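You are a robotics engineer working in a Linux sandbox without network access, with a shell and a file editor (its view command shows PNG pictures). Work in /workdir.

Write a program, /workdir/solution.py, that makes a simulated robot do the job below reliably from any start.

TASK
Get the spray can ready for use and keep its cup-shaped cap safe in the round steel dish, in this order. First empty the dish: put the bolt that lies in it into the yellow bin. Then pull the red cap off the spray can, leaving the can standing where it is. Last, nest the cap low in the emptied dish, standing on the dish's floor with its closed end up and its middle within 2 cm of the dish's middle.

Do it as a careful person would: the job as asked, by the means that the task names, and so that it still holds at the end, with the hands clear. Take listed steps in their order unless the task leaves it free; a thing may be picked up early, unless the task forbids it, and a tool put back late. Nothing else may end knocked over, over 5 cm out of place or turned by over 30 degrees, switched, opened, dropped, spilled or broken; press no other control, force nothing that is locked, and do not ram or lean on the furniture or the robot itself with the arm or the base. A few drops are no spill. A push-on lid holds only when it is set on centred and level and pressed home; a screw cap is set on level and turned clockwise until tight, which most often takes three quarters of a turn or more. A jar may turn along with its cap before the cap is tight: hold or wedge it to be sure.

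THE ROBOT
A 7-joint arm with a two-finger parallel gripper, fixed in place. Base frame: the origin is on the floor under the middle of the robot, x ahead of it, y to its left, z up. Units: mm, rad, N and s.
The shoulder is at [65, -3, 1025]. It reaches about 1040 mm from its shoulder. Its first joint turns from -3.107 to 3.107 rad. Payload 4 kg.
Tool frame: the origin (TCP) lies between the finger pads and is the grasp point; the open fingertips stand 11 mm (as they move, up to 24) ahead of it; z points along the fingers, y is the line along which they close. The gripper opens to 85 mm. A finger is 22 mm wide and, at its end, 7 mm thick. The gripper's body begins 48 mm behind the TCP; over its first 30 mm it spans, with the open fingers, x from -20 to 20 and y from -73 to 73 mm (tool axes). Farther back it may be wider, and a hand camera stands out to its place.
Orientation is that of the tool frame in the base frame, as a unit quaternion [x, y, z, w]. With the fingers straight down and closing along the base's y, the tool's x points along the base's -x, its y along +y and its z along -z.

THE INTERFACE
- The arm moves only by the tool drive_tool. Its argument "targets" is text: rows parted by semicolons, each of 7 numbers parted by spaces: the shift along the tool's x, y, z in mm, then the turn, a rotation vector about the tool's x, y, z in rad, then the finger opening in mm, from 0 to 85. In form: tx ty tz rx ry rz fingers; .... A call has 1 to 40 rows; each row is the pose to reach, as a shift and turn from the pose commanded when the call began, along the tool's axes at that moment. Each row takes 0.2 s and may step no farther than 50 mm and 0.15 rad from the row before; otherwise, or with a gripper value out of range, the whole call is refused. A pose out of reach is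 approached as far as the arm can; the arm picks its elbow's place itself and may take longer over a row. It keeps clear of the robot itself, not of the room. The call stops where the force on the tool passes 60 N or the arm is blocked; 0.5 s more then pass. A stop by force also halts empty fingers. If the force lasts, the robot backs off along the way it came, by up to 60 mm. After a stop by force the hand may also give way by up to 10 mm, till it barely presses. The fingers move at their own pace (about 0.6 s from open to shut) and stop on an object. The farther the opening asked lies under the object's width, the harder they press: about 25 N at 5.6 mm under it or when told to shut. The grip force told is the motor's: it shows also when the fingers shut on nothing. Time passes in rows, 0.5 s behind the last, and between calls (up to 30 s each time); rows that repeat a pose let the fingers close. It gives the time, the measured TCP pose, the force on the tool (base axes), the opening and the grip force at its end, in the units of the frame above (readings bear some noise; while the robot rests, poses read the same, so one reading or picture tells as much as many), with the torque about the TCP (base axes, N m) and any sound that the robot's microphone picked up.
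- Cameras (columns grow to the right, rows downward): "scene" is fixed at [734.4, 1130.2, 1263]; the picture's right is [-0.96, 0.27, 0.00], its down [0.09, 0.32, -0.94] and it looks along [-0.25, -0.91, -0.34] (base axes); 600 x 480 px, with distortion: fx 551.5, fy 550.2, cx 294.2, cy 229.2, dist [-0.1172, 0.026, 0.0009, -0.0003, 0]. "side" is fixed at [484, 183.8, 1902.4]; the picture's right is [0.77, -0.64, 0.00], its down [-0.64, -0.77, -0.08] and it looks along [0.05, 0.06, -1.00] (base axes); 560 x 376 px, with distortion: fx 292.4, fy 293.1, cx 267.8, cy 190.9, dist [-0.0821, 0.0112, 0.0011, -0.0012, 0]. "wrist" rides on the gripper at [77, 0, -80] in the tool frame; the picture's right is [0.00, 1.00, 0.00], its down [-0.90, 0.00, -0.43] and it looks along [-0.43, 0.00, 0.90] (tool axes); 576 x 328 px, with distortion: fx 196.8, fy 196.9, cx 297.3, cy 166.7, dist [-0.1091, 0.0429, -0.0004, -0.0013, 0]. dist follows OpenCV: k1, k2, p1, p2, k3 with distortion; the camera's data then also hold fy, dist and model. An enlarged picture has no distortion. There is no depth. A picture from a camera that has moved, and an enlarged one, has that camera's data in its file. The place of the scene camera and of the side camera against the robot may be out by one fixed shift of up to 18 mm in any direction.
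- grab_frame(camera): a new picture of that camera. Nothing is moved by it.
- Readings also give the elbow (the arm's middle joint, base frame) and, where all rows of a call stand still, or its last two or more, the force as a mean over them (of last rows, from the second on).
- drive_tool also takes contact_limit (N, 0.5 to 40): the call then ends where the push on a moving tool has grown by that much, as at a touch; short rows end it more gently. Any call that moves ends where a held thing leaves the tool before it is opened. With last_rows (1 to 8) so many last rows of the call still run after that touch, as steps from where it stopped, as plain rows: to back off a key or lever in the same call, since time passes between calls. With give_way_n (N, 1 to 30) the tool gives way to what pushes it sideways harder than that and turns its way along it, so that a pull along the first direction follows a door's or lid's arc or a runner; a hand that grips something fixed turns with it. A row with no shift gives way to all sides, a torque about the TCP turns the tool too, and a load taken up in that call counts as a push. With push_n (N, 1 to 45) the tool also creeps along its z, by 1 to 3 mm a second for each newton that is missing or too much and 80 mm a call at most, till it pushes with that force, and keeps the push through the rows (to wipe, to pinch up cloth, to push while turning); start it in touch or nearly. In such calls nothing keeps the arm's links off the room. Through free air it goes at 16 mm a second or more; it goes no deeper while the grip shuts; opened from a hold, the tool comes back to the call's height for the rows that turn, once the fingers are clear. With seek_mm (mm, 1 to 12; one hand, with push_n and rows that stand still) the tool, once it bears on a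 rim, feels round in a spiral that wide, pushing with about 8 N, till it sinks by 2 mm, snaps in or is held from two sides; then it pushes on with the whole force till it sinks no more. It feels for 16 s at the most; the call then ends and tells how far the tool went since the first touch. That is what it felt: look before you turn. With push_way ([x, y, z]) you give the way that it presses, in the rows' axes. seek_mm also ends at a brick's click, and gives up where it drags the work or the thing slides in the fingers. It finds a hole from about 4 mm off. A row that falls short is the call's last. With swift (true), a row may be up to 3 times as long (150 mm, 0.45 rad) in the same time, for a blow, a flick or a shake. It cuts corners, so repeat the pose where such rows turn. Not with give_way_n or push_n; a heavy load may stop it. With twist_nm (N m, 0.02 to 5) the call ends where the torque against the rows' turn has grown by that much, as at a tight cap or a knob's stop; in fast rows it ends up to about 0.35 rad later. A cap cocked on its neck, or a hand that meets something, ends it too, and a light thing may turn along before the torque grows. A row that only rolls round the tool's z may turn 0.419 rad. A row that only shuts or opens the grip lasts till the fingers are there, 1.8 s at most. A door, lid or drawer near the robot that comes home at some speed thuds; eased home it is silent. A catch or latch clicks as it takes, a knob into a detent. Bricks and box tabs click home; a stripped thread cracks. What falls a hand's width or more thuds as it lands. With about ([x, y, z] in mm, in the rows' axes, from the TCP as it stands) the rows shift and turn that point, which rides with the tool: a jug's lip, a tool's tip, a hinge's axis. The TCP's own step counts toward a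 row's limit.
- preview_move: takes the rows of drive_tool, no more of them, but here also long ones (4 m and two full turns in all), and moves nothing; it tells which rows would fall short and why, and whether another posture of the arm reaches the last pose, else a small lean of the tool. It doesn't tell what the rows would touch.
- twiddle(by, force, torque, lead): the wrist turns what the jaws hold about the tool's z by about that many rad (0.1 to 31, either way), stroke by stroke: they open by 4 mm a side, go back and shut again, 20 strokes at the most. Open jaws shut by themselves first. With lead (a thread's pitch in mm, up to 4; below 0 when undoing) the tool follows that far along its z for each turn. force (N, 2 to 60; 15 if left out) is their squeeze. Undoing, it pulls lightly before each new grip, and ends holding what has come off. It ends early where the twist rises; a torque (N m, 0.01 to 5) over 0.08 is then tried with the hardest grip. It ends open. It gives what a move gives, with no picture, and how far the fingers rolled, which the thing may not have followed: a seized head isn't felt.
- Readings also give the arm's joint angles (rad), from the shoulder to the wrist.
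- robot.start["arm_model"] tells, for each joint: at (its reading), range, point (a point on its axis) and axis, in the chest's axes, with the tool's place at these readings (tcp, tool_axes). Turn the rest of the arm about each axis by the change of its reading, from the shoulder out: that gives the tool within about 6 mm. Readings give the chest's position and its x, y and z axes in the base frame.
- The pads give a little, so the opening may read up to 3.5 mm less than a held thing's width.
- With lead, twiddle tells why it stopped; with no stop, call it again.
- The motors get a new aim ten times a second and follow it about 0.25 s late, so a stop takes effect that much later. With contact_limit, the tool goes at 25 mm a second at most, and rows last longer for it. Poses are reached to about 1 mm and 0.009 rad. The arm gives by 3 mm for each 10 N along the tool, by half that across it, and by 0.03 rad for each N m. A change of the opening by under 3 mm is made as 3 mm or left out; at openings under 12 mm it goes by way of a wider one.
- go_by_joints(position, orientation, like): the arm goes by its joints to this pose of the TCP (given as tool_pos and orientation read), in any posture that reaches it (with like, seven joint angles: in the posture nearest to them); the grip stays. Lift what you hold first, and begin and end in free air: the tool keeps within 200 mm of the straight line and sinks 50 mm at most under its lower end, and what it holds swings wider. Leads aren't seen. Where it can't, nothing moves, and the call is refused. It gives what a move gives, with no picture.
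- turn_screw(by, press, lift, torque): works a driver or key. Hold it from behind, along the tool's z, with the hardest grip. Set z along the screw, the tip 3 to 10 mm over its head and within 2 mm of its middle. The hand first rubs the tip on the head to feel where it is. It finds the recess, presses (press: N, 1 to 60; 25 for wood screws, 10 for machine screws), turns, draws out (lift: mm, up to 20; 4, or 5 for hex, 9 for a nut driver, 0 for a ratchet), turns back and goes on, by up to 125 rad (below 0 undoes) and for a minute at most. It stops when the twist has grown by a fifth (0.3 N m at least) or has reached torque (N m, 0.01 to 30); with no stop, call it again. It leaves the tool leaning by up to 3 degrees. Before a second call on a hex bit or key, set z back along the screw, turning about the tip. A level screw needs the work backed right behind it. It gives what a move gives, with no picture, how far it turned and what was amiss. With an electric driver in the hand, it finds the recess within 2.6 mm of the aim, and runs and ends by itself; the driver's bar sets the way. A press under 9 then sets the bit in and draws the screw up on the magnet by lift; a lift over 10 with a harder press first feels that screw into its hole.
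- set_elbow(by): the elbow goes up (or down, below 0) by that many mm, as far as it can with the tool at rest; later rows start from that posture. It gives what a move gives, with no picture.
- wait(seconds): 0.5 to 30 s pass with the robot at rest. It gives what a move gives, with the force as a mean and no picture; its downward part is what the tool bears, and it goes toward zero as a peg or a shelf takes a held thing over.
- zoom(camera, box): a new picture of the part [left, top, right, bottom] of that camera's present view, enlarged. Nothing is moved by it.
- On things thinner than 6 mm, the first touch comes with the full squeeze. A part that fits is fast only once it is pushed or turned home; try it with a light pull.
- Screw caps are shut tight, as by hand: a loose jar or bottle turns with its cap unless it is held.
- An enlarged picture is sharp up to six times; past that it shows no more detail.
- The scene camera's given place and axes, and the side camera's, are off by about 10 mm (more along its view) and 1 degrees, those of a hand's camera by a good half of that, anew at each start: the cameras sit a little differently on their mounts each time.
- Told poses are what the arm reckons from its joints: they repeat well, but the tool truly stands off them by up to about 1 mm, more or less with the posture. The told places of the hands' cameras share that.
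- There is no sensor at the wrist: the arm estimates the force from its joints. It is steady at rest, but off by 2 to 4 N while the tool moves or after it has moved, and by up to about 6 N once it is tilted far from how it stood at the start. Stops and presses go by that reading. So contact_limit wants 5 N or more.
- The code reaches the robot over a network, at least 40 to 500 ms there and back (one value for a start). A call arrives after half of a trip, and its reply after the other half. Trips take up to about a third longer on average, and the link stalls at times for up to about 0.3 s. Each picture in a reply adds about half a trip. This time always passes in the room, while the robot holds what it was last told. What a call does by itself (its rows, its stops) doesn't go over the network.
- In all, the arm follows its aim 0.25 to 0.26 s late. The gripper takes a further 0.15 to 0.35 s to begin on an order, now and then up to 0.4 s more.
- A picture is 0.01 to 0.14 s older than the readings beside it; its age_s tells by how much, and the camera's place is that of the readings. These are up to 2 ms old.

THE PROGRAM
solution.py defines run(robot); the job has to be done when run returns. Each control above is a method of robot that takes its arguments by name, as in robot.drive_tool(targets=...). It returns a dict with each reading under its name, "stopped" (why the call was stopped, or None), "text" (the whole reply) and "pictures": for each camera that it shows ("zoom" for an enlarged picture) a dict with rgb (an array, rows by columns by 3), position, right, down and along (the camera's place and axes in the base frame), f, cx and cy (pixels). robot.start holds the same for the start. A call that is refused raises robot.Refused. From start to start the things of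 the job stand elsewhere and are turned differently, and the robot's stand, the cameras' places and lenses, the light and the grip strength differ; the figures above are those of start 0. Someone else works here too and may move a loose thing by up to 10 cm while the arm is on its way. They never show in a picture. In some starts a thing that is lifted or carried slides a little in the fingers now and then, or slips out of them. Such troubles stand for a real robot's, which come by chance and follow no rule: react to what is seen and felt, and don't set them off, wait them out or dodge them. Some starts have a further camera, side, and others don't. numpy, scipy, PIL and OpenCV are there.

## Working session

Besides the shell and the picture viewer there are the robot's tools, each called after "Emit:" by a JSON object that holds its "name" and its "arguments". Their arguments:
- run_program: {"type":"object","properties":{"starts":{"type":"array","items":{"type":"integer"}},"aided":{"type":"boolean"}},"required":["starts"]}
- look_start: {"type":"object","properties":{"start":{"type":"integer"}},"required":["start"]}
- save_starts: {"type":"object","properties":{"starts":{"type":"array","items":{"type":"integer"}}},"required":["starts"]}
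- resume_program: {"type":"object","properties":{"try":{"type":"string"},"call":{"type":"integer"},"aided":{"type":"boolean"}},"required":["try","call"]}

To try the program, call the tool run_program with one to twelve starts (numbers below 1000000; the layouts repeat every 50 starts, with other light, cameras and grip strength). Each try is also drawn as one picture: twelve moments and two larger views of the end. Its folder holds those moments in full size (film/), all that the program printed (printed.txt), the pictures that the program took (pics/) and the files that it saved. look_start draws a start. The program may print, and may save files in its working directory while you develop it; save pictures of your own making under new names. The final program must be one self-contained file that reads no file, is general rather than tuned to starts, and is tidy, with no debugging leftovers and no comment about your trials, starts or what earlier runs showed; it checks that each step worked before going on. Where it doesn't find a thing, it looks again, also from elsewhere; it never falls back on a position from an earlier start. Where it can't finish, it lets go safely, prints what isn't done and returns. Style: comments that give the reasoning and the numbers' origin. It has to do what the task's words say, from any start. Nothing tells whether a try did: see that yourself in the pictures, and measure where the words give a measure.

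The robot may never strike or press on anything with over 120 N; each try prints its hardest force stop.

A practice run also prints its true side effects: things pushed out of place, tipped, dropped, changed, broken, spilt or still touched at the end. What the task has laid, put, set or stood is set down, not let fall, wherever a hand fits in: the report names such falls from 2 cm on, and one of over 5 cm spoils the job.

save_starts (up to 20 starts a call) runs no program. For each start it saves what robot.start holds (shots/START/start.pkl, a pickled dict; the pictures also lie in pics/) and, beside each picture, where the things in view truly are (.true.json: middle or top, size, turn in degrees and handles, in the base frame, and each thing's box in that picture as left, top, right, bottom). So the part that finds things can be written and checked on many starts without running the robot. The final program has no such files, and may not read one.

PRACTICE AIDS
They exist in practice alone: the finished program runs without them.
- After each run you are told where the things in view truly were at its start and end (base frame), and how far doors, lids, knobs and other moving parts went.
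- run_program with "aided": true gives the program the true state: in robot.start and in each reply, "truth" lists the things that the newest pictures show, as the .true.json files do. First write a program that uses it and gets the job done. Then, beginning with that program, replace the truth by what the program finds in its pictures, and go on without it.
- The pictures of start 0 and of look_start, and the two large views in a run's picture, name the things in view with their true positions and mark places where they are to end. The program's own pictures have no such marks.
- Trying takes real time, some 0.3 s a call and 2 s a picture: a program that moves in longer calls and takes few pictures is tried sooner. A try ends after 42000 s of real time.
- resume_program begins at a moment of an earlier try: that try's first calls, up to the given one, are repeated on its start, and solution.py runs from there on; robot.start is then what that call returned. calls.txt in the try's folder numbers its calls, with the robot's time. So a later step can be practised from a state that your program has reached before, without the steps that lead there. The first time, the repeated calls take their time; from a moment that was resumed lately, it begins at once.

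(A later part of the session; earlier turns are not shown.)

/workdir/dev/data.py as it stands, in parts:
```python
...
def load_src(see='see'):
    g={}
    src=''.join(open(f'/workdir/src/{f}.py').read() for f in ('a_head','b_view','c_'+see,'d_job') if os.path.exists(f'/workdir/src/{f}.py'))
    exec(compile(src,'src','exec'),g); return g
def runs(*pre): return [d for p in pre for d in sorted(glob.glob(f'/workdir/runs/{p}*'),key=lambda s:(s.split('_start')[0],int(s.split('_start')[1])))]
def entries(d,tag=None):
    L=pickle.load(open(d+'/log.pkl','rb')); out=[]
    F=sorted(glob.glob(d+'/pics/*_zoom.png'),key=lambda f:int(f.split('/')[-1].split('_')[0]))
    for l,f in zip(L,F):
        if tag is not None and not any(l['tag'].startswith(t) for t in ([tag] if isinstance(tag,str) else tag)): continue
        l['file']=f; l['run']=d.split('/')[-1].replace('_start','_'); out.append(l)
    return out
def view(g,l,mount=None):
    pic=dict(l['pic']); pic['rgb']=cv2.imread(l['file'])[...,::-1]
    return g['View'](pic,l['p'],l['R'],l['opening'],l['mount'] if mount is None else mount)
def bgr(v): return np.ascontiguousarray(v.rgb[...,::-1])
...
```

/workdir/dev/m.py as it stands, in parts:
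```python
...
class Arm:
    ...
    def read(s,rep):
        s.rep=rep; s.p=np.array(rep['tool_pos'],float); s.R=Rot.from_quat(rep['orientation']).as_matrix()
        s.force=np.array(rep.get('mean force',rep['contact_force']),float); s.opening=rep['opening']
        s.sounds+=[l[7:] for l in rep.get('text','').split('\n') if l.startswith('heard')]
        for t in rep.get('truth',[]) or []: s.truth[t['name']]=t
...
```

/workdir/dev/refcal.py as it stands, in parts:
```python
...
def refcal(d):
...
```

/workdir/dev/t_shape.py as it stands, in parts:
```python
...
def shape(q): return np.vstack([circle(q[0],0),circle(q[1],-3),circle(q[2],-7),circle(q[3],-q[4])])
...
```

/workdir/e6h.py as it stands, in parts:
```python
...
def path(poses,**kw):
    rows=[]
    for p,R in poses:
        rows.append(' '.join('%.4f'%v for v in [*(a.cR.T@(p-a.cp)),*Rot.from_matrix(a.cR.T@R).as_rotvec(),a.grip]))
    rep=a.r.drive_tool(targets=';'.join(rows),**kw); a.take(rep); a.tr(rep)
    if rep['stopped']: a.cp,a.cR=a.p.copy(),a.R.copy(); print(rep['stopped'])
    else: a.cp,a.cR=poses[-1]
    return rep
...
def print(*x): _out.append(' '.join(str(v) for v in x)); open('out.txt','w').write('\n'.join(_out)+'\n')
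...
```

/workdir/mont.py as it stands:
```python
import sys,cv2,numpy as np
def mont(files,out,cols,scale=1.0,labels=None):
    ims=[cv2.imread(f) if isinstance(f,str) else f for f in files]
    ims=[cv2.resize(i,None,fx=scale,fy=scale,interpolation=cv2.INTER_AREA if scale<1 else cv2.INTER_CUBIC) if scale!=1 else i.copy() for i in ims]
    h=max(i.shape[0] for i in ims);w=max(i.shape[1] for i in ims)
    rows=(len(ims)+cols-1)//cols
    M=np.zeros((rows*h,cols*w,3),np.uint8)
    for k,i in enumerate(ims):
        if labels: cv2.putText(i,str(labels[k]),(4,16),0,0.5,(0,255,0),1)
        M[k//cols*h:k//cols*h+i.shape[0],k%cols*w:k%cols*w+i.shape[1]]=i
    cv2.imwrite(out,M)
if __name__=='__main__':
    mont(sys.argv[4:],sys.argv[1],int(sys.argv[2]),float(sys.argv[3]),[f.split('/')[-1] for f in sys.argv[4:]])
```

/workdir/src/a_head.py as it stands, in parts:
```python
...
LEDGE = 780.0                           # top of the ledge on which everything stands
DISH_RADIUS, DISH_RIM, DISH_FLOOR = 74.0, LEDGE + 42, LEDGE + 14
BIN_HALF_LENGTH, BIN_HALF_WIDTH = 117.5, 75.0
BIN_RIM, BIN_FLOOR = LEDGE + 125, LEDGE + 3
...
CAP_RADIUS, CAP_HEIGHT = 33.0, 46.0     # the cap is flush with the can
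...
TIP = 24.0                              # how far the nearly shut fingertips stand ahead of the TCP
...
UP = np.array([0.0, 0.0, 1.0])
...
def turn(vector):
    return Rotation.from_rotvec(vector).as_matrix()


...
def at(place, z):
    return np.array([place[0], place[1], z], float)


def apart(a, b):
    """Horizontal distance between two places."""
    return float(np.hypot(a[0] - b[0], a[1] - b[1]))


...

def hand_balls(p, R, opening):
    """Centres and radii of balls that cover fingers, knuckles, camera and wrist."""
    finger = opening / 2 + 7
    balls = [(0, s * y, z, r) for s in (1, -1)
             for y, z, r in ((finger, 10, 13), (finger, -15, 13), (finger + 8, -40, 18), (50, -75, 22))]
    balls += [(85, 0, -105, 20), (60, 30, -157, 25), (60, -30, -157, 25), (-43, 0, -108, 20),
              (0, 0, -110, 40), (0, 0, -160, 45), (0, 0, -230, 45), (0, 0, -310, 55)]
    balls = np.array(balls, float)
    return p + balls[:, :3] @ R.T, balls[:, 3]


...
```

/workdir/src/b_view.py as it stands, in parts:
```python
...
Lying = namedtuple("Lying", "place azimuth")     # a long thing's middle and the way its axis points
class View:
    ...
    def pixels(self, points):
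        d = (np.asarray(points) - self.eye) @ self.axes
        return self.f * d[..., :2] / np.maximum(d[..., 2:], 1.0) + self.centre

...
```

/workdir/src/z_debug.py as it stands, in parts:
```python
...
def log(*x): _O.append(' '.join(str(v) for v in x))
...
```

View /workdir/v/a.png

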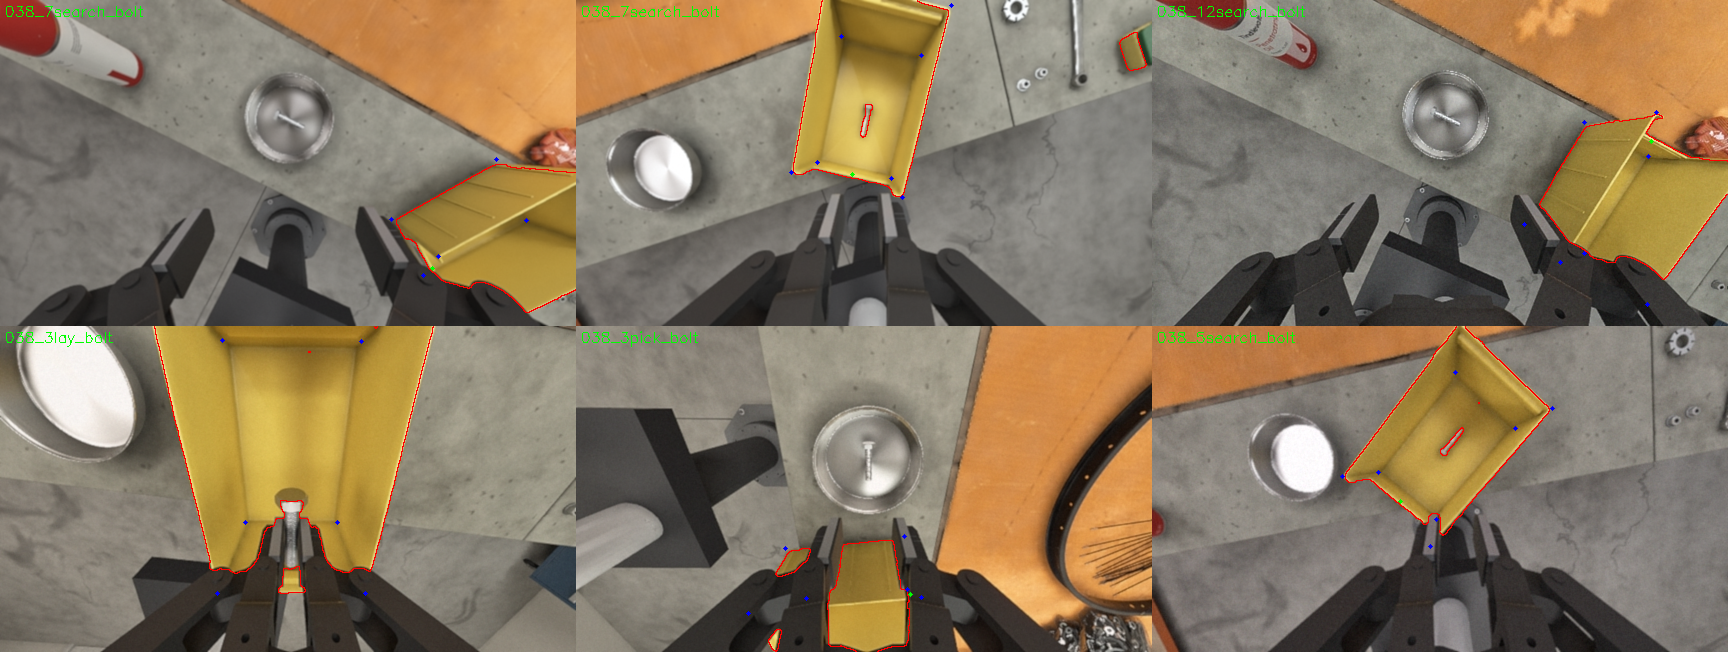

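```bash
cd /workdir && python - <<'E'
import sys; sys.path.insert(0,'/workdir/dev')
from data import *
g=load_src(); REF=pickle.load(open('/workdir/dev/refcal.pkl','rb'))
def flat(v,c,z,half,step,az=0):
    a=np.arange(-half,half+step/2,step); X,Y=np.meshgrid(a,a); P=np.stack([X,Y,0*X],-1)@g['turn'](g['UP']*az).T+[c[0],c[1],z]
    u=v.pixels(P).astype(np.float32); return cv2.remap(bgr(v),u[...,0],u[...,1],cv2.INTER_LINEAR)
ims=[];lab=[]
for s,tag,k in ((3,'search_bolt',2),(3,'pick_bolt',1),(3,'pick_bolt',3),(3,'pick_bolt',4),(6,'search_bolt',2),(10,'search_bolt',2),(11,'search_bolt',2),(2,'search_bolt',2),
   (8,'search_bolt',8),(8,'search_bolt',11),(8,'search_bolt',14),(13,'search_bolt',8),(9,'pick_bolt',1),(9,'pick_bolt',4),(7,'search_bolt',5),(12,'pick_bolt',3),(5,'pick_bolt',3),(4,'pick_bolt',4)):
    d=runs('038_start%d'%s)[0]; l=entries(d,tag)[k]; v=view(g,l,REF[s]); T=l['truth']['bolt']
    im=flat(v,T['centre'],T['centre'][2],50,.4,np.radians(T['yaw'])); ims.append(im); lab.append(l['run']+tag[:4])
mont(ims,'v/a.png',6,1,lab)
# dish profile: mean radial gradient at several levels
import scipy.ndimage as nd
V=[(view(g,l,REF[int(d.split('start')[1])]),l['truth']['parts dish']['top']) for d in runs('037','038') for l in entries(d,'pick_bolt')[1:4:2]]
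for z in (794,796,819,821,823):
    r=np.arange(45,80,.5); S=0
    for v,D in V:
        im=np.log(v.rgb.mean(2)+20.); P=np.stack([g['circle'](q,z,90) for q in r])+[D[0],D[1],0]; u=v.pixels(P)
        S=S+np.mean(np.minimum(np.abs(np.gradient(nd.map_coordinates(im,[u[...,1],u[...,0]],order=1,mode='nearest'),axis=0)),.08),1)
    S/=len(V); print(z,[(r[i],round(S[i]*100,1)) for i in range(1,len(r)-1) if S[i]>S[i-1] and S[i]>S[i+1] and S[i]>.025])
E
```

```text
794 [(np.float64(63.0), np.float64(5.7))]
796 [(np.float64(63.0), np.float64(5.1))]
819 [(np.float64(71.5), np.float64(4.8)), (np.float64(74.5), np.float64(5.0))]
821 [(np.float64(71.0), np.float64(5.0)), (np.float64(74.0), np.float64(5.1))]
823 [(np.float64(71.0), np.float64(5.0)), (np.float64(73.5), np.float64(5.1))]
```

View /workdir/v/a.png

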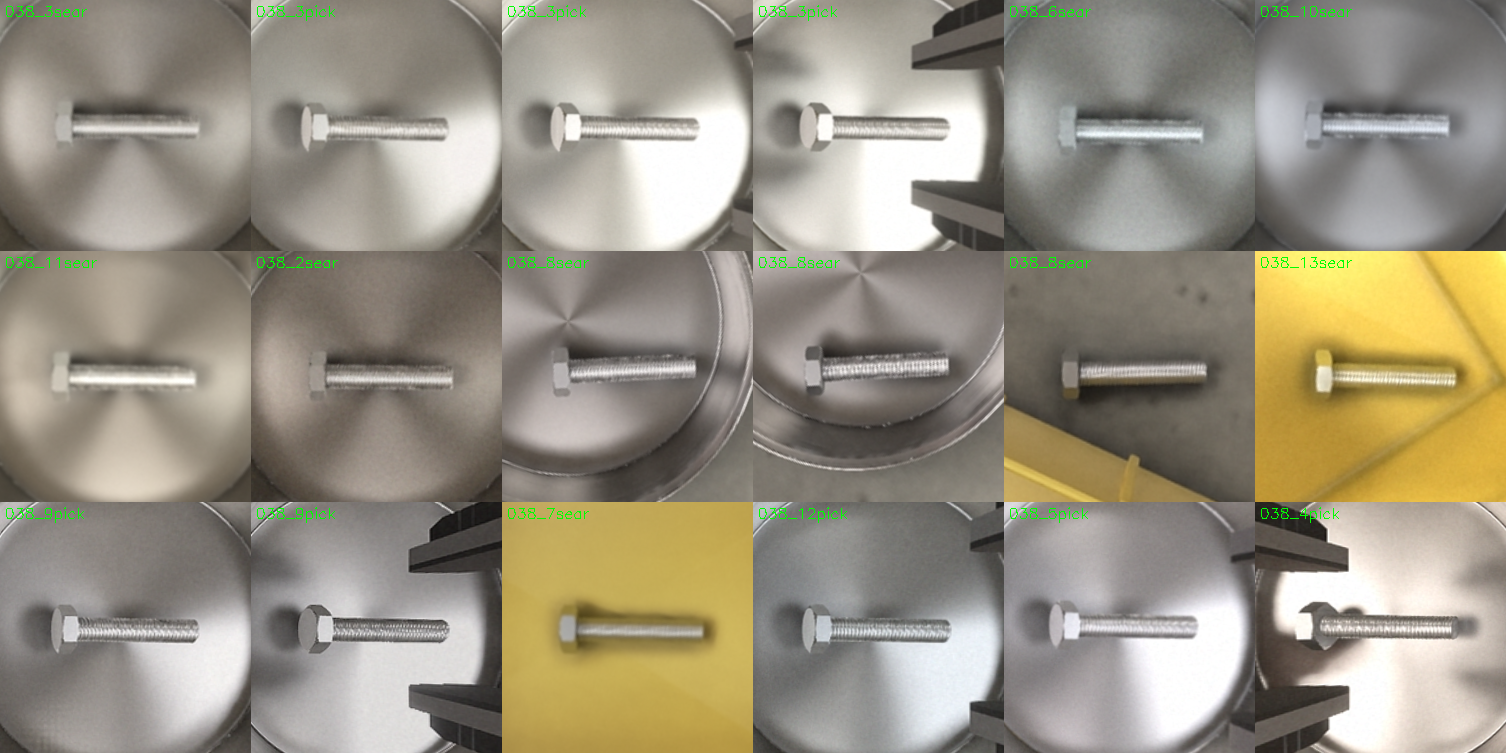

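```bash
cd /workdir && cat > src/c_see.py <<'E'

def circle(radius, z=0.0, count=48):
    angles = np.linspace(0, 2 * np.pi, count, endpoint=False)
    return np.column_stack([radius * np.cos(angles), radius * np.sin(angles), np.full(count, z)])


# Coloured things are found by their outline: the hull of the thing's shape is laid on it.

def colours(view):
    """Hue (0 for red, 0.45 for the orange mat, 0.8 for the bin) and strength of the warm colours."""
    r, g, b = cv2.GaussianBlur(view.rgb.astype(np.float32), (0, 0), 1.0).transpose(2, 0, 1) / view.cast[:, None, None]
    return (g - b) / np.maximum(r - b, 1), (r - np.minimum(g, b)) / (r + 15)


def red(view):
    hue, strength = colours(view)
    return (np.abs(hue) < 0.2) & (strength > 0.3)


def yellow(view):
    hue, strength = colours(view)
    return (hue > 0.66) & (hue < 1.1) & (strength > 0.38)


def hull_distance(pixels, corners):
    """Distance of the pixels from the convex hull of the corners, below zero inside."""
    hull = corners[cv2.convexHull(corners.astype(np.float32), returnPoints=False)[:, 0]]
    edges = np.roll(hull, -1, axis=0) - hull
    normals = edges[:, ::-1] * [1, -1] / np.maximum(np.linalg.norm(edges, axis=1, keepdims=True), 1e-9)
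    return np.max(pixels @ normals.T - np.sum(hull * normals, axis=1), axis=1)


def blobs(view, mask, least):
    """The hull of each patch of the mask, largest first, with the free part of its outline.

    Where a patch meets the picture's border or the black hand, or is hollowed, its
    outline is that of whatever covers it and tells nothing of its own shape.
    """
    mask = cv2.morphologyEx(mask.astype(np.uint8), cv2.MORPH_OPEN, np.ones((3, 3), np.uint8))
    brightness = cv2.blur(view.rgb.max(axis=2), (3, 3))
    covered = brightness < 0.55 * np.median(brightness)
    covered[[0, -1], :] = covered[:, [0, -1]] = True
    covered = cv2.dilate(covered.astype(np.uint8) & (1 - mask | (brightness < 0)), np.ones((9, 9), np.uint8))
    covered[:3] = covered[-3:] = covered[:, :3] = covered[:, -3:] = 1
    contours = cv2.findContours(mask, cv2.RETR_EXTERNAL, cv2.CHAIN_APPROX_NONE)[0]
    for contour in sorted(contours, key=cv2.contourArea, reverse=True)[:6]:
        points = contour[:, 0]
        if cv2.contourArea(contour) >= least:
            outline = points[(covered[points[:, 1], points[:, 0]] == 0) & (hull_distance(points, points) > -2)]
            if len(outline) > 20:
                yield cv2.convexHull(contour), outline[::len(outline) // 120 + 1].astype(float)


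def mm_per_pixel(view, point):
    return (point - view.eye) @ view.axes[:, 2] / view.f


def fit_outline(view, hull, outline, shape, guesses, scale):
    """Best parameters of shape(parameters), the mean misfit in mm, and how well the two overlap."""
    def misfit(x):
        return hull_distance(outline, view.pixels(shape(x)))

    best = min((optimize.least_squares(misfit, guess, loss="soft_l1", x_scale=scale, max_nfev=30)
                for guess in guesses), key=lambda fit: fit.cost)
    corners = shape(best.x)
    seen, model = np.zeros((2, *view.rgb.shape[:2]), np.uint8)
    cv2.fillConvexPoly(seen, hull, 1)
    cv2.fillConvexPoly(model, cv2.convexHull(np.clip(view.pixels(corners), -9999, 9999).astype(np.int32)), 1)
    return best.x, np.mean(np.abs(best.fun)) * mm_per_pixel(view, corners.mean(axis=0)), np.sum(seen & model) / np.sum(seen | model)


def bin_shape(x):
    """The bin's corners; it is drawn in by 5 mm toward its foot."""
    corners = [(a * (BIN_HALF_LENGTH - inset), b * (BIN_HALF_WIDTH - inset), z)
               for a in (1, -1) for b in (1, -1) for inset, z in ((6, LEDGE), (1, BIN_RIM))]
    return np.array(corners) @ turn(UP * x[2]).T + at(x, 0)


# The cap's red face about its middle, closed end up; the edge of that end is rounded.
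CAP_SHAPE = np.vstack([circle(radius, CAP_HEIGHT / 2 - depth)
                       for radius, depth in ((27.7, 0), (31.4, 3), (31.9, 7), (31.6, CAP_HEIGHT + 1))])


def find_bin(view):
    for hull, outline in blobs(view, yellow(view), 1500):
        middle = view.points(hull[:, 0].mean(axis=0), LEDGE + 70)
        guesses = [(*middle[:2], azimuth) for azimuth in np.arange(8) * np.pi / 8]
        x, misfit, overlap = fit_outline(view, hull, outline, bin_shape, guesses, [1, 1, 0.01])
        DBG.append((x, misfit, overlap, outline))
        if misfit < 4 and overlap > 0.8:
            return Lying(at(x, LEDGE), x[2])
    return None


def bin_is_at(view, known):
    """Whether the yellow outline still lies where the known place puts it."""
    for _, outline in blobs(view, yellow(view), 1500):
        misfit = hull_distance(outline, view.pixels(bin_shape((*known.place[:2], known.azimuth))))
        DBG.append(np.percentile(np.abs(misfit), 75) * mm_per_pixel(view, at(known.place, BIN_RIM)))
        return np.percentile(np.abs(misfit), 75) * mm_per_pixel(view, at(known.place, BIN_RIM)) < 5
    return False


def find_cap(view, top, near=None, span=0.0):
    for hull, outline in blobs(view, red(view), 200):
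        middle = view.points(hull[:, 0].mean(axis=0), top - 15)
        if near is not None and apart(middle, near) > span + 30:
            continue
        x, misfit, overlap = fit_outline(
            view, hull, outline, lambda x: CAP_SHAPE + at(x, top - CAP_HEIGHT / 2), [middle[:2]], [1, 1])
        DBG.append((x, misfit, overlap, outline))
        if misfit < 2.5 and overlap > 0.8 and (near is None or apart(x, near) < span):
            return at(x, top)
    return None


# Steel things have no colour of their own. They are found by their edges, in the
# picture laid flat on their level.

def flat_grid(middle, half, step):
    """A square of places round the middle, as complex numbers x + iy."""
    ticks = np.arange(-round(half / step), round(half / step) + 1) * step
    return middle[0] + ticks[None, :] + 1j * (middle[1] + ticks[:, None])


def edge_field(view, grid, z):
    """Edges on the level z: the size is 0 to 1, the phase twice the direction across the edge.

    Doubling the direction makes light-to-dark and dark-to-light alike, which reflections call for.
    """
    pixels = view.pixels(np.stack([grid.real, grid.imag, np.full(grid.shape, z)], axis=-1)).astype(np.float32)
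    step = abs(grid[0, 1] - grid[0, 0])
    blur = max(0.8, 0.6 * step * view.f / (view.eye[2] - z))
    image = cv2.GaussianBlur(np.log(view.rgb[..., 1:].mean(axis=2, dtype=np.float32) + 25), (0, 0), blur)
    flat = cv2.remap(image, pixels[..., 0], pixels[..., 1], cv2.INTER_LINEAR, borderValue=np.nan)
    down, along = np.gradient(flat)
    gradient = along + 1j * down
    size = np.abs(gradient)
    grain = 3 * np.percentile(size[np.isfinite(size)], 30) if np.isfinite(size).any() else 0
    return np.nan_to_num(gradient ** 2 / (size ** 2 + grain ** 2 + 0.02 ** 2)), np.isfinite(size)


def correlate(field, weights):
    """The real part of the sum of field times conjugate weights, about each place."""
    return sum(cv2.filter2D(part(field).astype(np.float32), -1, part(weights).astype(np.float32), borderType=cv2.BORDER_CONSTANT)
               for part in ((np.real, np.imag) if np.iscomplexobj(weights) else (np.real,)))


def peak(grid, score, near, span):
    score = np.where(np.abs(grid - complex(near[0], near[1])) <= span, score, -np.inf)
    best = np.unravel_index(np.argmax(score), score.shape)
    return np.array([grid[best].real, grid[best].imag]), score[best]


def find_rings(view, near, span, rings, step):
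    """Middle of level circles (radius, z) round one axis, and the share of them that shows as edges."""
    widest = max(radius for radius, _ in rings) + 2 * step
    grid, offsets = flat_grid(near, span + widest, step), flat_grid((0, 0), widest, step)
    score = 0
    for radius, z in rings:
        band = np.exp(-((np.abs(offsets) - radius) / step) ** 2)
        score = score + correlate(edge_field(view, grid, z)[0], band / band.sum() * np.exp(2j * np.angle(offsets)))
    return peak(grid, score / len(rings), near, span)


def find_dish(view, near, span):
    """By the inner and outer edge of its rolled rim and the edge of its floor."""
    place, score = find_rings(view, near, span, ((71, DISH_RIM), (DISH_RADIUS, DISH_RIM), (63, DISH_FLOOR)), 1.5)
    DBG.append((place, score))
    return at(place, DISH_RIM) if score > 0.15 else None


def bolt_scores(view, near, span, floor):
    step = 0.8
    grid, offsets = flat_grid(near, span + 45, step), flat_grid((0, 0), 46, step)
    field, seen = edge_field(view, grid, floor + 7)
    busy = np.where(seen, np.abs(field), 0.3)
    for azimuth in np.arange(72) * np.pi / 36:
        local = offsets * np.exp(-1j * azimuth)

        def zone(start, end, inner, outer):
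            inside = (local.real > start) & (local.real < end) & (np.abs(local.imag) >= inner) & (np.abs(local.imag) < outer)
            return inside / inside.sum()

        shank = zone(-21, 29, 0, 5.5)
        weights = (shank + W[0] * zone(-30, -20, 5, 10) - W[1] * zone(-16, 30, 8, 13)
                   - W[2] * zone(32, 42, 0, 7) - W[3] * zone(-45, -35, 0, 8))
        yield azimuth, grid, correlate(busy, weights) + correlate(field, -W[4] * shank * np.exp(2j * azimuth))


def find_bolt(view, near, span, floor):
    score, place, azimuth = max(((s, p, a) for a, grid, scores in bolt_scores(view, near, span, floor)
                                 for p, s in [peak(grid, scores, near, span)]), key=lambda found: found[0])
    DBG.append((place, score))
    return Lying(at(place, floor), azimuth) if score > 0.4 else None

W=[.4,.6,.5,.4,.4]
DBG=[]
E
cat > dev/t_dish.py <<'E'
import sys,time; sys.path.insert(0,'/workdir/dev')
from data import *
g=load_src(); REF=pickle.load(open('/workdir/dev/refcal.pkl','rb'))
for d in runs(*sys.argv[1:]):
    m=REF[int(d.split('start')[1])]; o=[]
    for l in entries(d,'survey')+entries(d,'search_bolt')[1:2]+entries(d,'pick_bolt')[1:4:2]+entries(d,'nest_cap')[:6]:
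        v=view(g,l,m); g['DBG'].clear(); T=np.array(l['truth']['parts dish']['top'])
        g['find_dish'](v,T+[9,7,0],40); p,s=g['DBG'][-1]
        f=max(g['find_rings'](v,T+q,110,((71,822),(74,822),(63,794)),1.5)[1] for q in ([0,130,0],[0,-130,0],[130,0,0],[-130,0,0]))
        o.append('%s %.0f %.2f/%.2f'%(l['tag'][:2],g['apart'](p,T),s,f))
    print(d[-2:],'|'.join(o))
    o=[]
    for l in entries(d,'survey')+entries(d,'search_bolt')[3:4]:
        v=view(g,l,m); g['DBG'].clear(); b=g['find_bin'](v); T=l['truth']['parts bin']; ya=np.radians(T['yaw']+90)
        e=lambda x:'%.0f,%.0f,%.0f°'%((x[:2]-T['centre'][:2])@[np.cos(ya),np.sin(ya)],(x[:2]-T['centre'][:2])@[-np.sin(ya),np.cos(ya)],np.degrees(g['wrap'](2*(x[2]-ya))/2))
        o.append(l['tag'][:2]+(' NONE ' if b is None else ' ')+(e(g['DBG'][-1][0])+'(%.1f %.2f)'%g['DBG'][-1][1:3] if g['DBG'] else ''))
    g['DBG'].clear()
    for l in entries(d,'lay_bolt')[:2]:
        T=l['truth']['parts bin']; g['bin_is_at'](view(g,l,m),g['Lying'](np.array(T['centre']),np.radians(T['yaw']+90)))
    print('     bin',*o,np.array(g['DBG']))
E
time python dev/t_dish.py 037 038
```

```text
t0 su 2 0.47/0.33|se 2 0.57/0.33|pi 0 0.50/0.22|pi 2 0.41/0.18|ne 31 0.22/0.24|ne 32 0.00/0.00|ne 4 0.42/0.29|ne 3 0.42/0.29|ne 2 0.60/0.36|ne 2 0.66/0.41
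     bin su 1,0,1°(1.2 0.97) se 1,1,0°(0.8 0.94) [2.02 1.95]
t1 su 2 0.46/0.32|se 2 0.55/0.32|pi 2 0.48/0.24|pi 2 0.39/0.19|ne 23 0.24/0.25|ne 35 0.18/0.20|ne 2 0.51/0.28|ne 2 0.51/0.28|ne 1 0.65/0.35|ne 2 0.64/0.40
     bin su 0,-1,0°(0.8 0.98) se 0,0,-0°(0.6 0.98) [1.62 1.34]
t2 su 4 0.44/0.29|se 2 0.53/0.30|pi 0 0.46/0.20|pi 2 0.44/0.17
     bin su 2,-1,1°(1.1 0.97) se 3,-1,0°(0.8 0.96) [1.25 1.15]
t3 su 2 0.46/0.32|se 0 0.58/0.34|pi 1 0.47/0.22|pi 0 0.40/0.17|ne 27 0.24/0.26|ne 32 0.00/0.02|ne 2 0.48/0.27|ne 2 0.46/0.27|ne 0 0.63/0.38|ne 0 0.60/0.40
     bin su -1,-1,0°(0.9 0.97) se -0,0,-0°(0.7 0.95) [1.04 0.8 ]
t4 su 2 0.44/0.31|se 2 0.54/0.29|pi 2 0.50/0.22|pi 2 0.39/0.16|ne 19 0.23/0.24|ne 31 0.18/0.21|ne 2 0.40/0.24|ne 2 0.42/0.25|ne 2 0.59/0.34|ne 2 0.56/0.34
     bin su -1,1,-2°(2.1 0.84) se 1,0,-0°(0.7 0.96) [0.98 1.25]
t5 su 2 0.43/0.32|se 2 0.57/0.28|pi 3 0.48/0.22|pi 2 0.39/0.16|ne 27 0.26/0.27|ne 32 0.00/0.09|ne 1 0.39/0.32|ne 2 0.37/0.33|ne 2 0.59/0.32|ne 2 0.66/0.34
     bin su -1,3,-0°(1.7 0.97) se -1,0,-0°(0.8 0.94) [0.61 0.51]
t6 su 2 0.46/0.29|se 2 0.55/0.29|pi 2 0.52/0.22|pi 2 0.42/0.18|ne 29 0.23/0.25|ne 32 0.00/0.04|ne 4 0.34/0.22|ne 4 0.34/0.23|ne 2 0.49/0.32|ne 2 0.56/0.36
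     bin su -0,-2,2°(1.3 0.90) se -1,-1,-0°(0.7 0.99) [2.28 3.22]
t7 su 0 0.43/0.35|se 2 0.58/0.36|pi 2 0.43/0.21|pi 2 0.43/0.16|ne 20 0.25/0.25|ne 32 0.00/0.03|ne 2 0.43/0.30|ne 2 0.42/0.31|ne 2 0.58/0.36|ne 2 0.71/0.45
     bin su -1,1,-0°(1.9 0.96) se -4,0,0°(1.3 0.98) [0.94 1.17]
t8 su 2 0.44/0.34|se 3 0.56/0.34|pi 3 0.51/0.24|pi 2 0.41/0.18
     bin su -1,-1,0°(0.9 0.97) se -0,-1,0°(0.6 0.98) []
t9 su 2 0.44/0.29|se 2 0.56/0.30|pi 1 0.50/0.23|pi 1 0.44/0.20|ne 22 0.23/0.24|ne 32 0.00/0.04|ne 1 0.38/0.25|ne 1 0.40/0.26|ne 0 0.52/0.36|ne 0 0.55/0.36
     bin su -0,-1,1°(0.9 0.98) se -0,1,-0°(0.8 0.99) [0.95 1.25]
10 su 1 0.44/0.31|se 2 0.56/0.31|pi 2 0.52/0.23|pi 1 0.40/0.15|ne 24 0.24/0.26|ne 32 0.00/0.03|ne 2 0.47/0.29|ne 2 0.48/0.29|ne 1 0.62/0.38|ne 1 0.67/0.39
     bin su 0,3,-0°(1.5 0.98) se -1,2,0°(0.6 0.98) [0.86 0.65]
11 su 1 0.44/0.33|se 2 0.57/0.32|pi 2 0.51/0.23|pi 1 0.40/0.16|ne 30 0.23/0.26|ne 32 0.16/0.17|ne 2 0.55/0.31|ne 2 0.55/0.30|ne 2 0.65/0.37|ne 1 0.64/0.40
     bin su 3,1,0°(1.1 0.97) se 2,-0,0°(0.9 0.94) [0.69 0.7 ]
12 su 0 0.46/0.31|se 2 0.54/0.30|pi 1 0.51/0.23|pi 0 0.39/0.16|ne 39 0.19/0.20|ne 32 0.00/0.02|ne 0 0.41/0.25|ne 1 0.41/0.26|ne 0 0.52/0.32|ne 0 0.60/0.37
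     bin su -1,-2,-0°(1.2 0.97) se -1,-0,-0°(0.6 0.95) [0.8  0.97]
13 su 2 0.43/0.34|se 3 0.55/0.34|pi 2 0.53/0.26|pi 3 0.44/0.20
     bin su -1,0,-1°(2.0 0.95) se -2,-2,-1°(1.0 0.97) [3.23 2.73]src:362: RuntimeWarning: invalid value encountered in divide

real	0m28.137s
user	0m25.469s
sys	0m2.849s
```

```bash
cd /workdir && python - <<'E'
s=open('src/c_see.py').read()
s=s.replace("    return np.nan_to_num(gradient ** 2 / (size ** 2 + grain ** 2 + 0.02 ** 2)), np.isfinite(size)",
"    return np.nan_to_num(gradient) ** 2 / np.nan_to_num(size ** 2 + grain ** 2 + 0.02 ** 2, nan=1.0), np.isfinite(size)")
open('src/c_see.py','w').write(s)
E
cat > dev/t_bolt.py <<'E'
import sys,time; sys.path.insert(0,'/workdir/dev')
from data import *
g=load_src(); REF=pickle.load(open('/workdir/dev/refcal.pkl','rb'))
def test(v,T,span):
    c=np.array(T['centre']); best=[(-9,),(-9,)]
    mid=v.points(np.array([288,163.]),c[2])
    for a,grid,s in g['bolt_scores'](v,mid,span,c[2]-8):
        near=np.abs(grid-complex(*c[:2]))<25; ins=np.abs(grid-complex(*mid[:2]))<span
        for k,m in enumerate((near&ins,~near&ins)):
            if m.any():
                i=np.argmax(np.where(m,s,-9)); 
                if s.flat[i]>best[k][0]: best[k]=(s.flat[i],grid.flat[i],a)
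    return best
if __name__=='__main__':
  for d in runs(*sys.argv[1:]):
    m=REF[int(d.split('start')[1])]; o=[]
    for l in [l for l in entries(d,('search_bolt','pick_bolt','lay_bolt')) if l['box'][2]-l['box'][0]<570 ][1:]:
        if l['tag'][:2]=='se' and abs(l['box'][3]-l['box'][1])>125: continue
        T=l['truth']['bolt']; v=view(g,l,m); t,f=test(v,T,90)
        o.append('%s %.0f %.0f° %.2f/%.2f'%(l['tag'][:1],abs(t[1]-complex(*T['centre'][:2])),np.degrees(g['wrap'](t[2]-np.radians(T['yaw']))),t[0],f[0]) if len(t)>1 else '%s -/%.2f'%(l['tag'][:1],f[0]))
    print(d[-2:],'|'.join(o[:9]))
E
time python dev/t_bolt.py 037 038
```

```text
t0 s 7 0° 1.06/0.76|p 2 0° 0.90/0.74|p 3 0° 0.88/0.87|p 3 0° 0.78/0.92|l 4 3° 1.03/0.56|s 8 3° 1.09/0.61
t1 s 5 0° 1.00/0.71|p 2 0° 0.92/0.82|p 2 0° 0.97/1.06|p 4 0° 1.09/0.95|l 4 0° 0.94/0.53|s 5 0° 1.00/0.55
t2 s 7 0° 0.95/0.71|p 3 0° 0.89/0.89|p 0 0° 0.97/0.97|p 15 -178° 0.76/0.77|s 3 2° 0.98/0.69|p 3 -3° 0.76/0.87|p 1 2° 0.88/0.95|p 15 177° 0.94/0.77|l 5 5° 0.82/0.50
t3 s 3 0° 0.95/0.72|p 2 0° 0.90/0.86|p 2 0° 1.02/0.88|p 2 0° 1.11/0.92|l 4 3° 0.93/0.50|s 4 -2° 0.99/0.56
t4 s 3 0° 0.96/0.73|p 6 0° 0.97/0.76|p 8 0° 1.10/0.92|p 8 0° 1.09/0.90|l 5 1° 0.89/0.49|s 6 -9° 0.84/0.49
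t5 s 1 0° 0.97/0.72|p 2 0° 0.81/0.86|p 3 0° 0.91/0.93|p 4 0° 0.97/0.86|l 8 -168° 0.77/0.49|s 5 2° 0.81/0.50
t6 s 3 0° 0.98/0.70|p 3 0° 0.85/0.80|p 3 0° 0.88/0.83|p 3 0° 0.94/0.90|l 4 4° 0.95/0.68|s 3 -1° 1.07/0.54
t7 s 3 0° 0.97/0.76|p 1 5° 0.82/0.93|p 1 5° 0.91/0.88|p 2 0° 0.94/1.03|l 5 2° 1.17/0.56|s 6 2° 1.20/0.57
t8 s 4 0° 0.96/0.81|p 1 0° 0.87/0.85|p 3 5° 0.93/0.92|p 4 0° 1.03/0.92|s 3 -3° 1.05/0.77|p 13 -173° 0.86/0.81|p 12 -178° 0.95/0.94|p 12 -178° 0.95/0.96|s 8 -2° 0.72/0.79
t9 s 2 0° 0.97/0.74|p 1 0° 0.85/0.88|p 2 0° 0.98/0.89|p 2 0° 1.02/0.84|l 4 3° 1.00/0.47|s 5 -2° 1.11/0.55
10 s 4 0° 1.00/0.74|p 2 0° 0.85/0.79|p 3 0° 0.85/0.90|p 4 5° 0.90/0.96|l 6 -164° 0.91/0.61|s 4 1° 0.95/0.57
11 s 1 0° 0.99/0.76|p 3 0° 0.85/0.97|p 3 0° 0.94/0.97|p 18 -174° 0.74/0.94|s 5 6° 1.01/0.74|p 5 -4° 0.90/0.90|p 4 1° 0.91/0.97|p 5 1° 0.95/0.89|l 3 6° 0.92/0.60
12 s 5 0° 0.94/0.71|p 2 0° 0.85/0.82|p 1 0° 0.89/0.86|p 2 0° 1.02/0.91|l 4 2° 0.93/0.55|s 6 2° 0.93/0.46
13 s 4 0° 0.97/0.76|p 1 0° 0.87/0.87|p 2 0° 0.98/0.87|p 13 -174° 0.78/0.90|s 6 -164° 0.92/0.73|p 6 -4° 0.76/0.87|p 14 -174° 0.85/0.89|p 14 -179° 0.98/0.82|s 6 4° 0.87/0.62
real	1m40.028s
user	1m39.762s
sys	0m0.462s
```

```bash
cd /workdir && python - <<'E'
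s=open('src/b_view.py').read()
s+='''    def hand_mask(self):
        """The pixels that the fingers and the palm cover, with a margin."""
        rows, columns = np.indices(self.rgb.shape[:2])
        rays = (np.dstack([columns, rows]) - self.centre) / self.f @ (self.R.T @ self.axes)[:, :2].T + self.R.T @ self.axes[:, 2]
        eye = self.R.T @ (self.eye - self.p)
        mask = np.zeros(rows.shape, bool)
        for face in (12, 0, -12):           # where the rays cross the fingers' front, middle and back
            y, z = np.moveaxis(eye[1:] + rays[..., 1:] * (face - eye[0]) / np.minimum(rays[..., :1], -0.01), -1, 0)
            behind, aside = fingertip(self.opening) + 1.5 - z, np.abs(y) - self.opening / 2
            flare = np.maximum(behind - 35, 0)
            mask |= (behind > 0) & (aside > -1.5 - 1.5 * flare) & (aside < 16 + 3 * flare)
        return mask

'''
open('src/b_view.py','w').write(s)
s=open('src/a_head.py').read()
s=s.replace('''def hand_balls(''','''def fingertip(opening):
    """How far the fingertips stand ahead of the TCP: they swing on an arc, from 24 shut to 11 open."""
    return TIP - 13 * (opening / 85) ** 2.8


def hand_balls(''')
open('src/a_head.py','w').write(s)
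E
python - <<'E'
import sys; sys.path.insert(0,'/workdir/dev')
from data import *
g=load_src(); REF=pickle.load(open('/workdir/dev/refcal.pkl','rb'))
ims=[];lab=[]
for s,tag,k in ((6,'survey',0),(3,'lay_bolt',0),(3,'pick_bolt',4),(6,'nest_cap',2),(7,'nest_cap',2),(7,'check_mount',2)):
    d=runs('038_start%d'%s)[0]; l=entries(d,tag)[k]; v=view(g,l,REF[s])
    im=bgr(v); m=v.hand_mask(); im[cv2.morphologyEx(m.astype(np.uint8),cv2.MORPH_GRADIENT,np.ones((2,2),np.uint8))>0]=(0,255,0)
    ims.append(im); lab.append(l['run']+tag)
mont(ims,'v/a.png',3,.9,lab)
E
```

```text
(no output)
```

View /workdir/v/a.png

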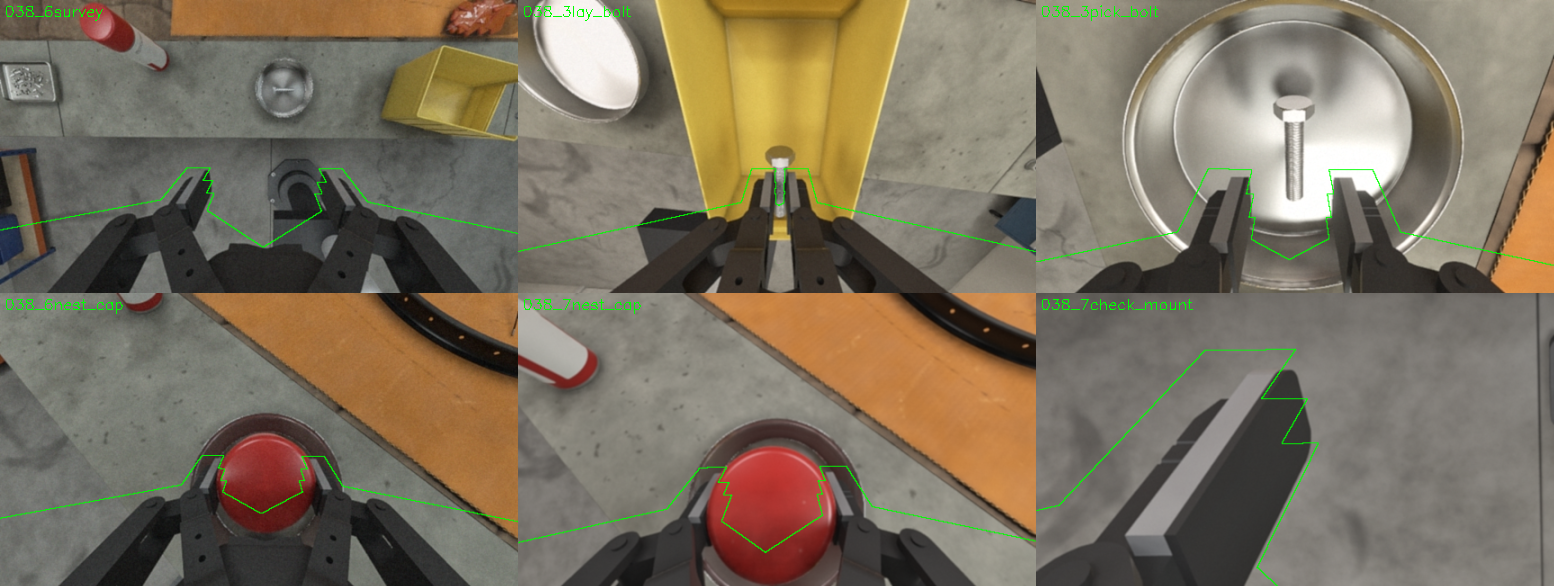

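```bash
cd /workdir && python - <<'E'
s=open('src/b_view.py').read()
s=s[:s.index('    def hand_mask')]+'''    def mask(self, corners):
        """The pixels covered by the convex body with these corners."""
        hull = cv2.convexHull(np.clip(self.pixels(corners), -9999, 9999).astype(np.int32))
        return cv2.fillConvexPoly(np.zeros(self.rgb.shape[:2], np.uint8), hull, 1) > 0

    def hand_mask(self):
        """The pixels covered by the fingers, their links and the palm, with a margin."""
        inner, tip = self.opening / 2 - 1.5, fingertip(self.opening) + 1.5
        parts = [[(12, side * y, z) for y in (inner, inner + 16) for z in (tip, tip - 45)] for side in (1, -1)]
        parts.append([(20, side * y, z) for side in (1, -1) for y, z in ((inner + 32, tip - 42), (80, -60), (80, -95))])
        return np.any([self.mask(self.p + np.vstack([part, np.multiply(part, [-1, 1, 1])]) @ self.R.T)
                       for part in parts], axis=0)

'''
open('src/b_view.py','w').write(s)
s=open('src/c_see.py').read()
a=s.index('def edge_field'); b=s.index('def correlate')
s=s[:a]+'''def edge_field(view, grid, z, hidden):
    """Edges on the level z: the size is 0 to 1, the phase twice the direction across the edge.

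    Doubling the direction makes light-to-dark and dark-to-light alike, which reflections call for.
    Also returns where the level can be seen at all.
    """
    pixels = view.pixels(np.stack([grid.real, grid.imag, np.full(grid.shape, z)], axis=-1)).astype(np.float32)
    step = abs(grid[0, 1] - grid[0, 0])
    blur = max(0.8, 0.6 * step * view.f / (view.eye[2] - z))
    image = cv2.GaussianBlur(np.log(view.rgb[..., 1:].mean(axis=2, dtype=np.float32) + 25), (0, 0), blur)
    image[hidden] = np.nan
    down, along = np.gradient(cv2.remap(image, pixels[..., 0], pixels[..., 1], cv2.INTER_LINEAR, borderValue=np.nan))
    seen = np.isfinite(along + down)
    gradient = np.where(seen, along + 1j * down, 0)
    grain = 3 * np.percentile(np.abs(gradient[seen]), 30) if seen.any() else 0
    return gradient ** 2 / (np.abs(gradient) ** 2 + grain ** 2 + 0.02 ** 2), seen


'''+s[b:]
a=s.index('def bolt_scores'); b=s.index('def find_bolt')
s=s[:a]+'''def bolt_features(view, near, span, floor, dish, azimuths):
    step = 0.8
    grid = flat_grid(near, span + 45, step)
    wall = view.mask(at(dish, 0) + np.vstack([circle(77, DISH_RIM), circle(66, LEDGE)])) & ~(
        view.mask(at(dish, 0) + circle(60, DISH_FLOOR)) & view.mask(at(dish, 0) + circle(68, DISH_RIM)))
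    field, seen = edge_field(view, grid, floor + 7, view.hand_mask() | wall)
    layers = np.dstack([np.abs(field), field.real, field.imag, seen]).astype(np.float32)
    centre = len(grid) // 2
    for azimuth in azimuths:
        M = cv2.getRotationMatrix2D((centre, centre), np.degrees(azimuth), 1)
        busy, re, im, known = np.moveaxis(cv2.warpAffine(layers, M, grid.shape), -1, 0)
        cross = re * np.cos(2 * azimuth) + im * np.sin(2 * azimuth)
        busy = busy + 0.25 * (1 - known)

        def zone(layer, x, y, length, width):
            mean = cv2.blur(layer, (int(length / step) | 1, int(width / step) | 1))
            return np.roll(mean, (-round(y / step), -round(x / step)), axis=(0, 1))

        S = [zone(busy, x, 0, 16, 11) for x in (-12, 4, 20)]
        Or = [zone(-cross, x, 0, 16, 11) for x in (-12, 4, 20)]
        H = [zone(busy, -25, y, 9, 4) for y in (-8, 8)]
        L = [zone(busy, 8, y, 44, 5) for y in (-11, 11)]
        F = dict(Smin=np.min(S, 0), Smean=np.mean(S, 0), Omin=np.min(Or, 0), Omean=np.mean(Or, 0), Hmin=np.min(H, 0), Hmax=np.max(H, 0),
                 Hx=zone(cross, -25, 0, 12, 17), Tx=zone(cross, 29, 0, 5, 8), Lmin=np.min(L, 0), Lmax=np.max(L, 0),
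                 E1=zone(busy, 38, 0, 10, 20), E2=zone(busy, -41, 0, 10, 24), E1o=zone(-cross, 38, 0, 10, 16), E2o=zone(-cross, -38, 0, 12, 16),
                 HS=np.maximum(zone(busy, -25, -15, 10, 6), zone(busy, -25, 15, 10, 6)), K=zone(known, 0, 0, 58, 10))
        yield azimuth, complex(*near[:2]) + (grid - complex(*near[:2])) * np.exp(1j * azimuth), F


'''+s[b:]
s=s.replace("edge_field(view, grid, z)[0]","edge_field(view, grid, z, view.hand_mask())[0]")
open('src/c_see.py','w').write(s)
E
cat > dev/t_bolt.py <<'E'
import sys,time; sys.path.insert(0,'/workdir/dev')
from data import *
g=load_src(); REF=pickle.load(open('/workdir/dev/refcal.pkl','rb'))
W=dict(Smin=1,Omin=.5,Hmin=.5,Hx=.5,Tx=.3,Lmin=-.5,Lmax=-.3,E1=-.5,E2=-.3)
if os.path.exists('/workdir/dev/W.pkl'): W=pickle.load(open('/workdir/dev/W.pkl','rb'))
def test(a):
    d,l=a; cv2.setNumThreads(1)
    v=view(g,l,REF[int(d.split('start')[1])]); T=l['truth']['bolt']; c=np.array(T['centre']); ya=np.radians(T['yaw'])
    z=c[2]-8 if c[2]<812 else 783
    mid=v.points(np.array([288,150.]),z); span=min(130,.8*288*(v.eye[2]-z)/v.f); pos=[];neg=[];flip=[]
    for az,grid,F in g['bolt_features'](v,mid,span,z,l['truth']['parts dish']['top'],np.arange(48)*np.pi/24):
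        s=sum(W[k]*F[k] for k in W); dd=np.abs(grid-complex(*c[:2])); ins=np.abs(grid-complex(*mid[:2]))<span; da=abs(g['wrap'](az-ya))
        for out,m in ((pos,(dd<5)&ins&(da<.13)),(neg,(dd>28)&ins),(flip,(dd<=28)&ins&((dd>9)|(da>.3)))):
            if m.any():
                i=np.argmax(np.where(m,s,-9)); out.append((s.flat[i],{k:float(F[k].flat[i]) for k in F},grid.flat[i],az))
    k=lambda x:-x[0]
    return l['run'],l['tag'][:2],l['n'],sorted(pos,key=k)[:1] if c[2]<812 else [],sorted(neg,key=k)[:5],sorted(flip,key=k)[:3]
if __name__=='__main__':
    from multiprocessing import Pool
    J=[(d,l) for d in runs(*sys.argv[1:]) for l in entries(d,('search_bolt','pick_bolt','lay_bolt')) if l['box'][2]-l['box'][0]<570 and l['p'][2]>880]
    R=Pool(2).map(test,J); pickle.dump(R,open('/workdir/dev/boltres.pkl','wb'))
    for t in ('se','pi','la'):
        P=[r for r in R if r[1]==t and r[3]]
        print(t,len(P),'pos',np.percentile([r[3][0][0] for r in P],[0,10,50]),'neg',np.percentile([r[4][0][0] for r in R if r[1]==t],[50,90,100]),'flips',sum(r[5][0][0]>r[3][0][0] for r in P))
E
rm -f dev/W.pkl; time python dev/t_bolt.py 037 038
```

```text
se 54 pos [0.8  0.88 0.99] neg [0.73 0.84 1.21] flips 14
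pi 42 pos [0.79 0.92 1.  ] neg [0.77 0.87 0.96] flips 8
la 12 pos [0.9  0.94 1.14] neg [0.57 0.63 0.64] flips 0
real	0m41.409s
user	1m18.028s
sys	0m1.643s
```

```bash
cd /workdir && cat > dev/fitw.py <<'E'
import pickle,numpy as np,os,sys
from scipy.optimize import minimize
R=pickle.load(open('/workdir/dev/boltres.pkl','rb'))
f='/workdir/dev/boltall.pkl'; A=pickle.load(open(f,'rb')) if os.path.exists(f) else []
A+=R; pickle.dump(A,open(f,'wb'))
K=sys.argv[1].split(',') if len(sys.argv)>1 else list(R[0][4][0][1])
X=lambda L:np.array([[e[1][k] for k in K] for e in L]).reshape(-1,len(K))
P=X([e for r in A for e in r[3]]); N=X([e for r in A for e in r[4]]); D=np.vstack([X(r[3])-X(r[5]) for r in A if r[3]])
def loss(w):
    return np.mean(np.logaddexp(0,-(P@w[:-1]+w[-1])))+np.mean(np.logaddexp(0,N@w[:-1]+w[-1]))+.5*np.mean(np.logaddexp(0,-D@w[:-1]))+2e-4*w[:-1]@w[:-1]
w=minimize(loss,np.zeros(len(K)+1)).x; s=10
W={k:round(float(v)/s,2) for k,v in zip(K,w)}; print(W,'thr',-w[-1]/s); pickle.dump(W,open('/workdir/dev/W.pkl','wb'))
print('posmean',dict(zip(K,np.round(P.mean(0),2).tolist())))
E
rm -f dev/boltall.pkl; python dev/fitw.py; python dev/t_bolt.py 037 038; python dev/fitw.py; python dev/t_bolt.py 037 038
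```

```text
{'Smin': 0.52, 'Smean': 0.45, 'Omin': 0.7, 'Omean': 0.61, 'Hmin': 0.39, 'Hmax': 0.23, 'Hx': 0.09, 'Tx': -0.11, 'Lmin': 0.25, 'Lmax': -0.0, 'E1': -0.23, 'E2': 0.13, 'E1o': 0.01, 'E2o': -0.42, 'HS': -0.06, 'K': 0.18} thr 1.8227381202121857
posmean {'Smin': 0.82, 'Smean': 0.85, 'Omin': 0.62, 'Omean': 0.7, 'Hmin': 0.61, 'Hmax': 0.69, 'Hx': 0.09, 'Tx': 0.01, 'Lmin': 0.27, 'Lmax': 0.45, 'E1': 0.22, 'E2': 0.29, 'E1o': -0.01, 'E2o': -0.12, 'HS': 0.35, 'K': 1.0}
se 54 pos [2.31 2.32 2.41] neg [1.74 2.08 2.2 ] flips 0
pi 42 pos [2.12 2.19 2.31] neg [1.66 1.84 2.06] flips 0
la 12 pos [2.26 2.31 2.43] neg [1.35 1.48 1.52] flips 0
{'Smin': 0.61, 'Smean': 0.5, 'Omin': 0.63, 'Omean': 0.64, 'Hmin': 0.76, 'Hmax': 0.1, 'Hx': 0.4, 'Tx': 0.06, 'Lmin': 0.39, 'Lmax': 0.06, 'E1': -0.45, 'E2': 0.08, 'E1o': -0.12, 'E2o': -0.34, 'HS': -0.23, 'K': 0.23} thr 2.107037678568604
posmean {'Smin': 0.82, 'Smean': 0.85, 'Omin': 0.64, 'Omean': 0.71, 'Hmin': 0.59, 'Hmax': 0.69, 'Hx': 0.1, 'Tx': -0.05, 'Lmin': 0.29, 'Lmax': 0.45, 'E1': 0.22, 'E2': 0.29, 'E1o': -0.01, 'E2o': -0.13, 'HS': 0.35, 'K': 1.0}
se 54 pos [2.51 2.53 2.65] neg [1.75 1.96 2.19] flips 0
pi 42 pos [2.24 2.45 2.55] neg [1.72 1.83 1.97] flips 0
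la 12 pos [2.53 2.55 2.71] neg [1.25 1.38 1.6 ] flips 0
```

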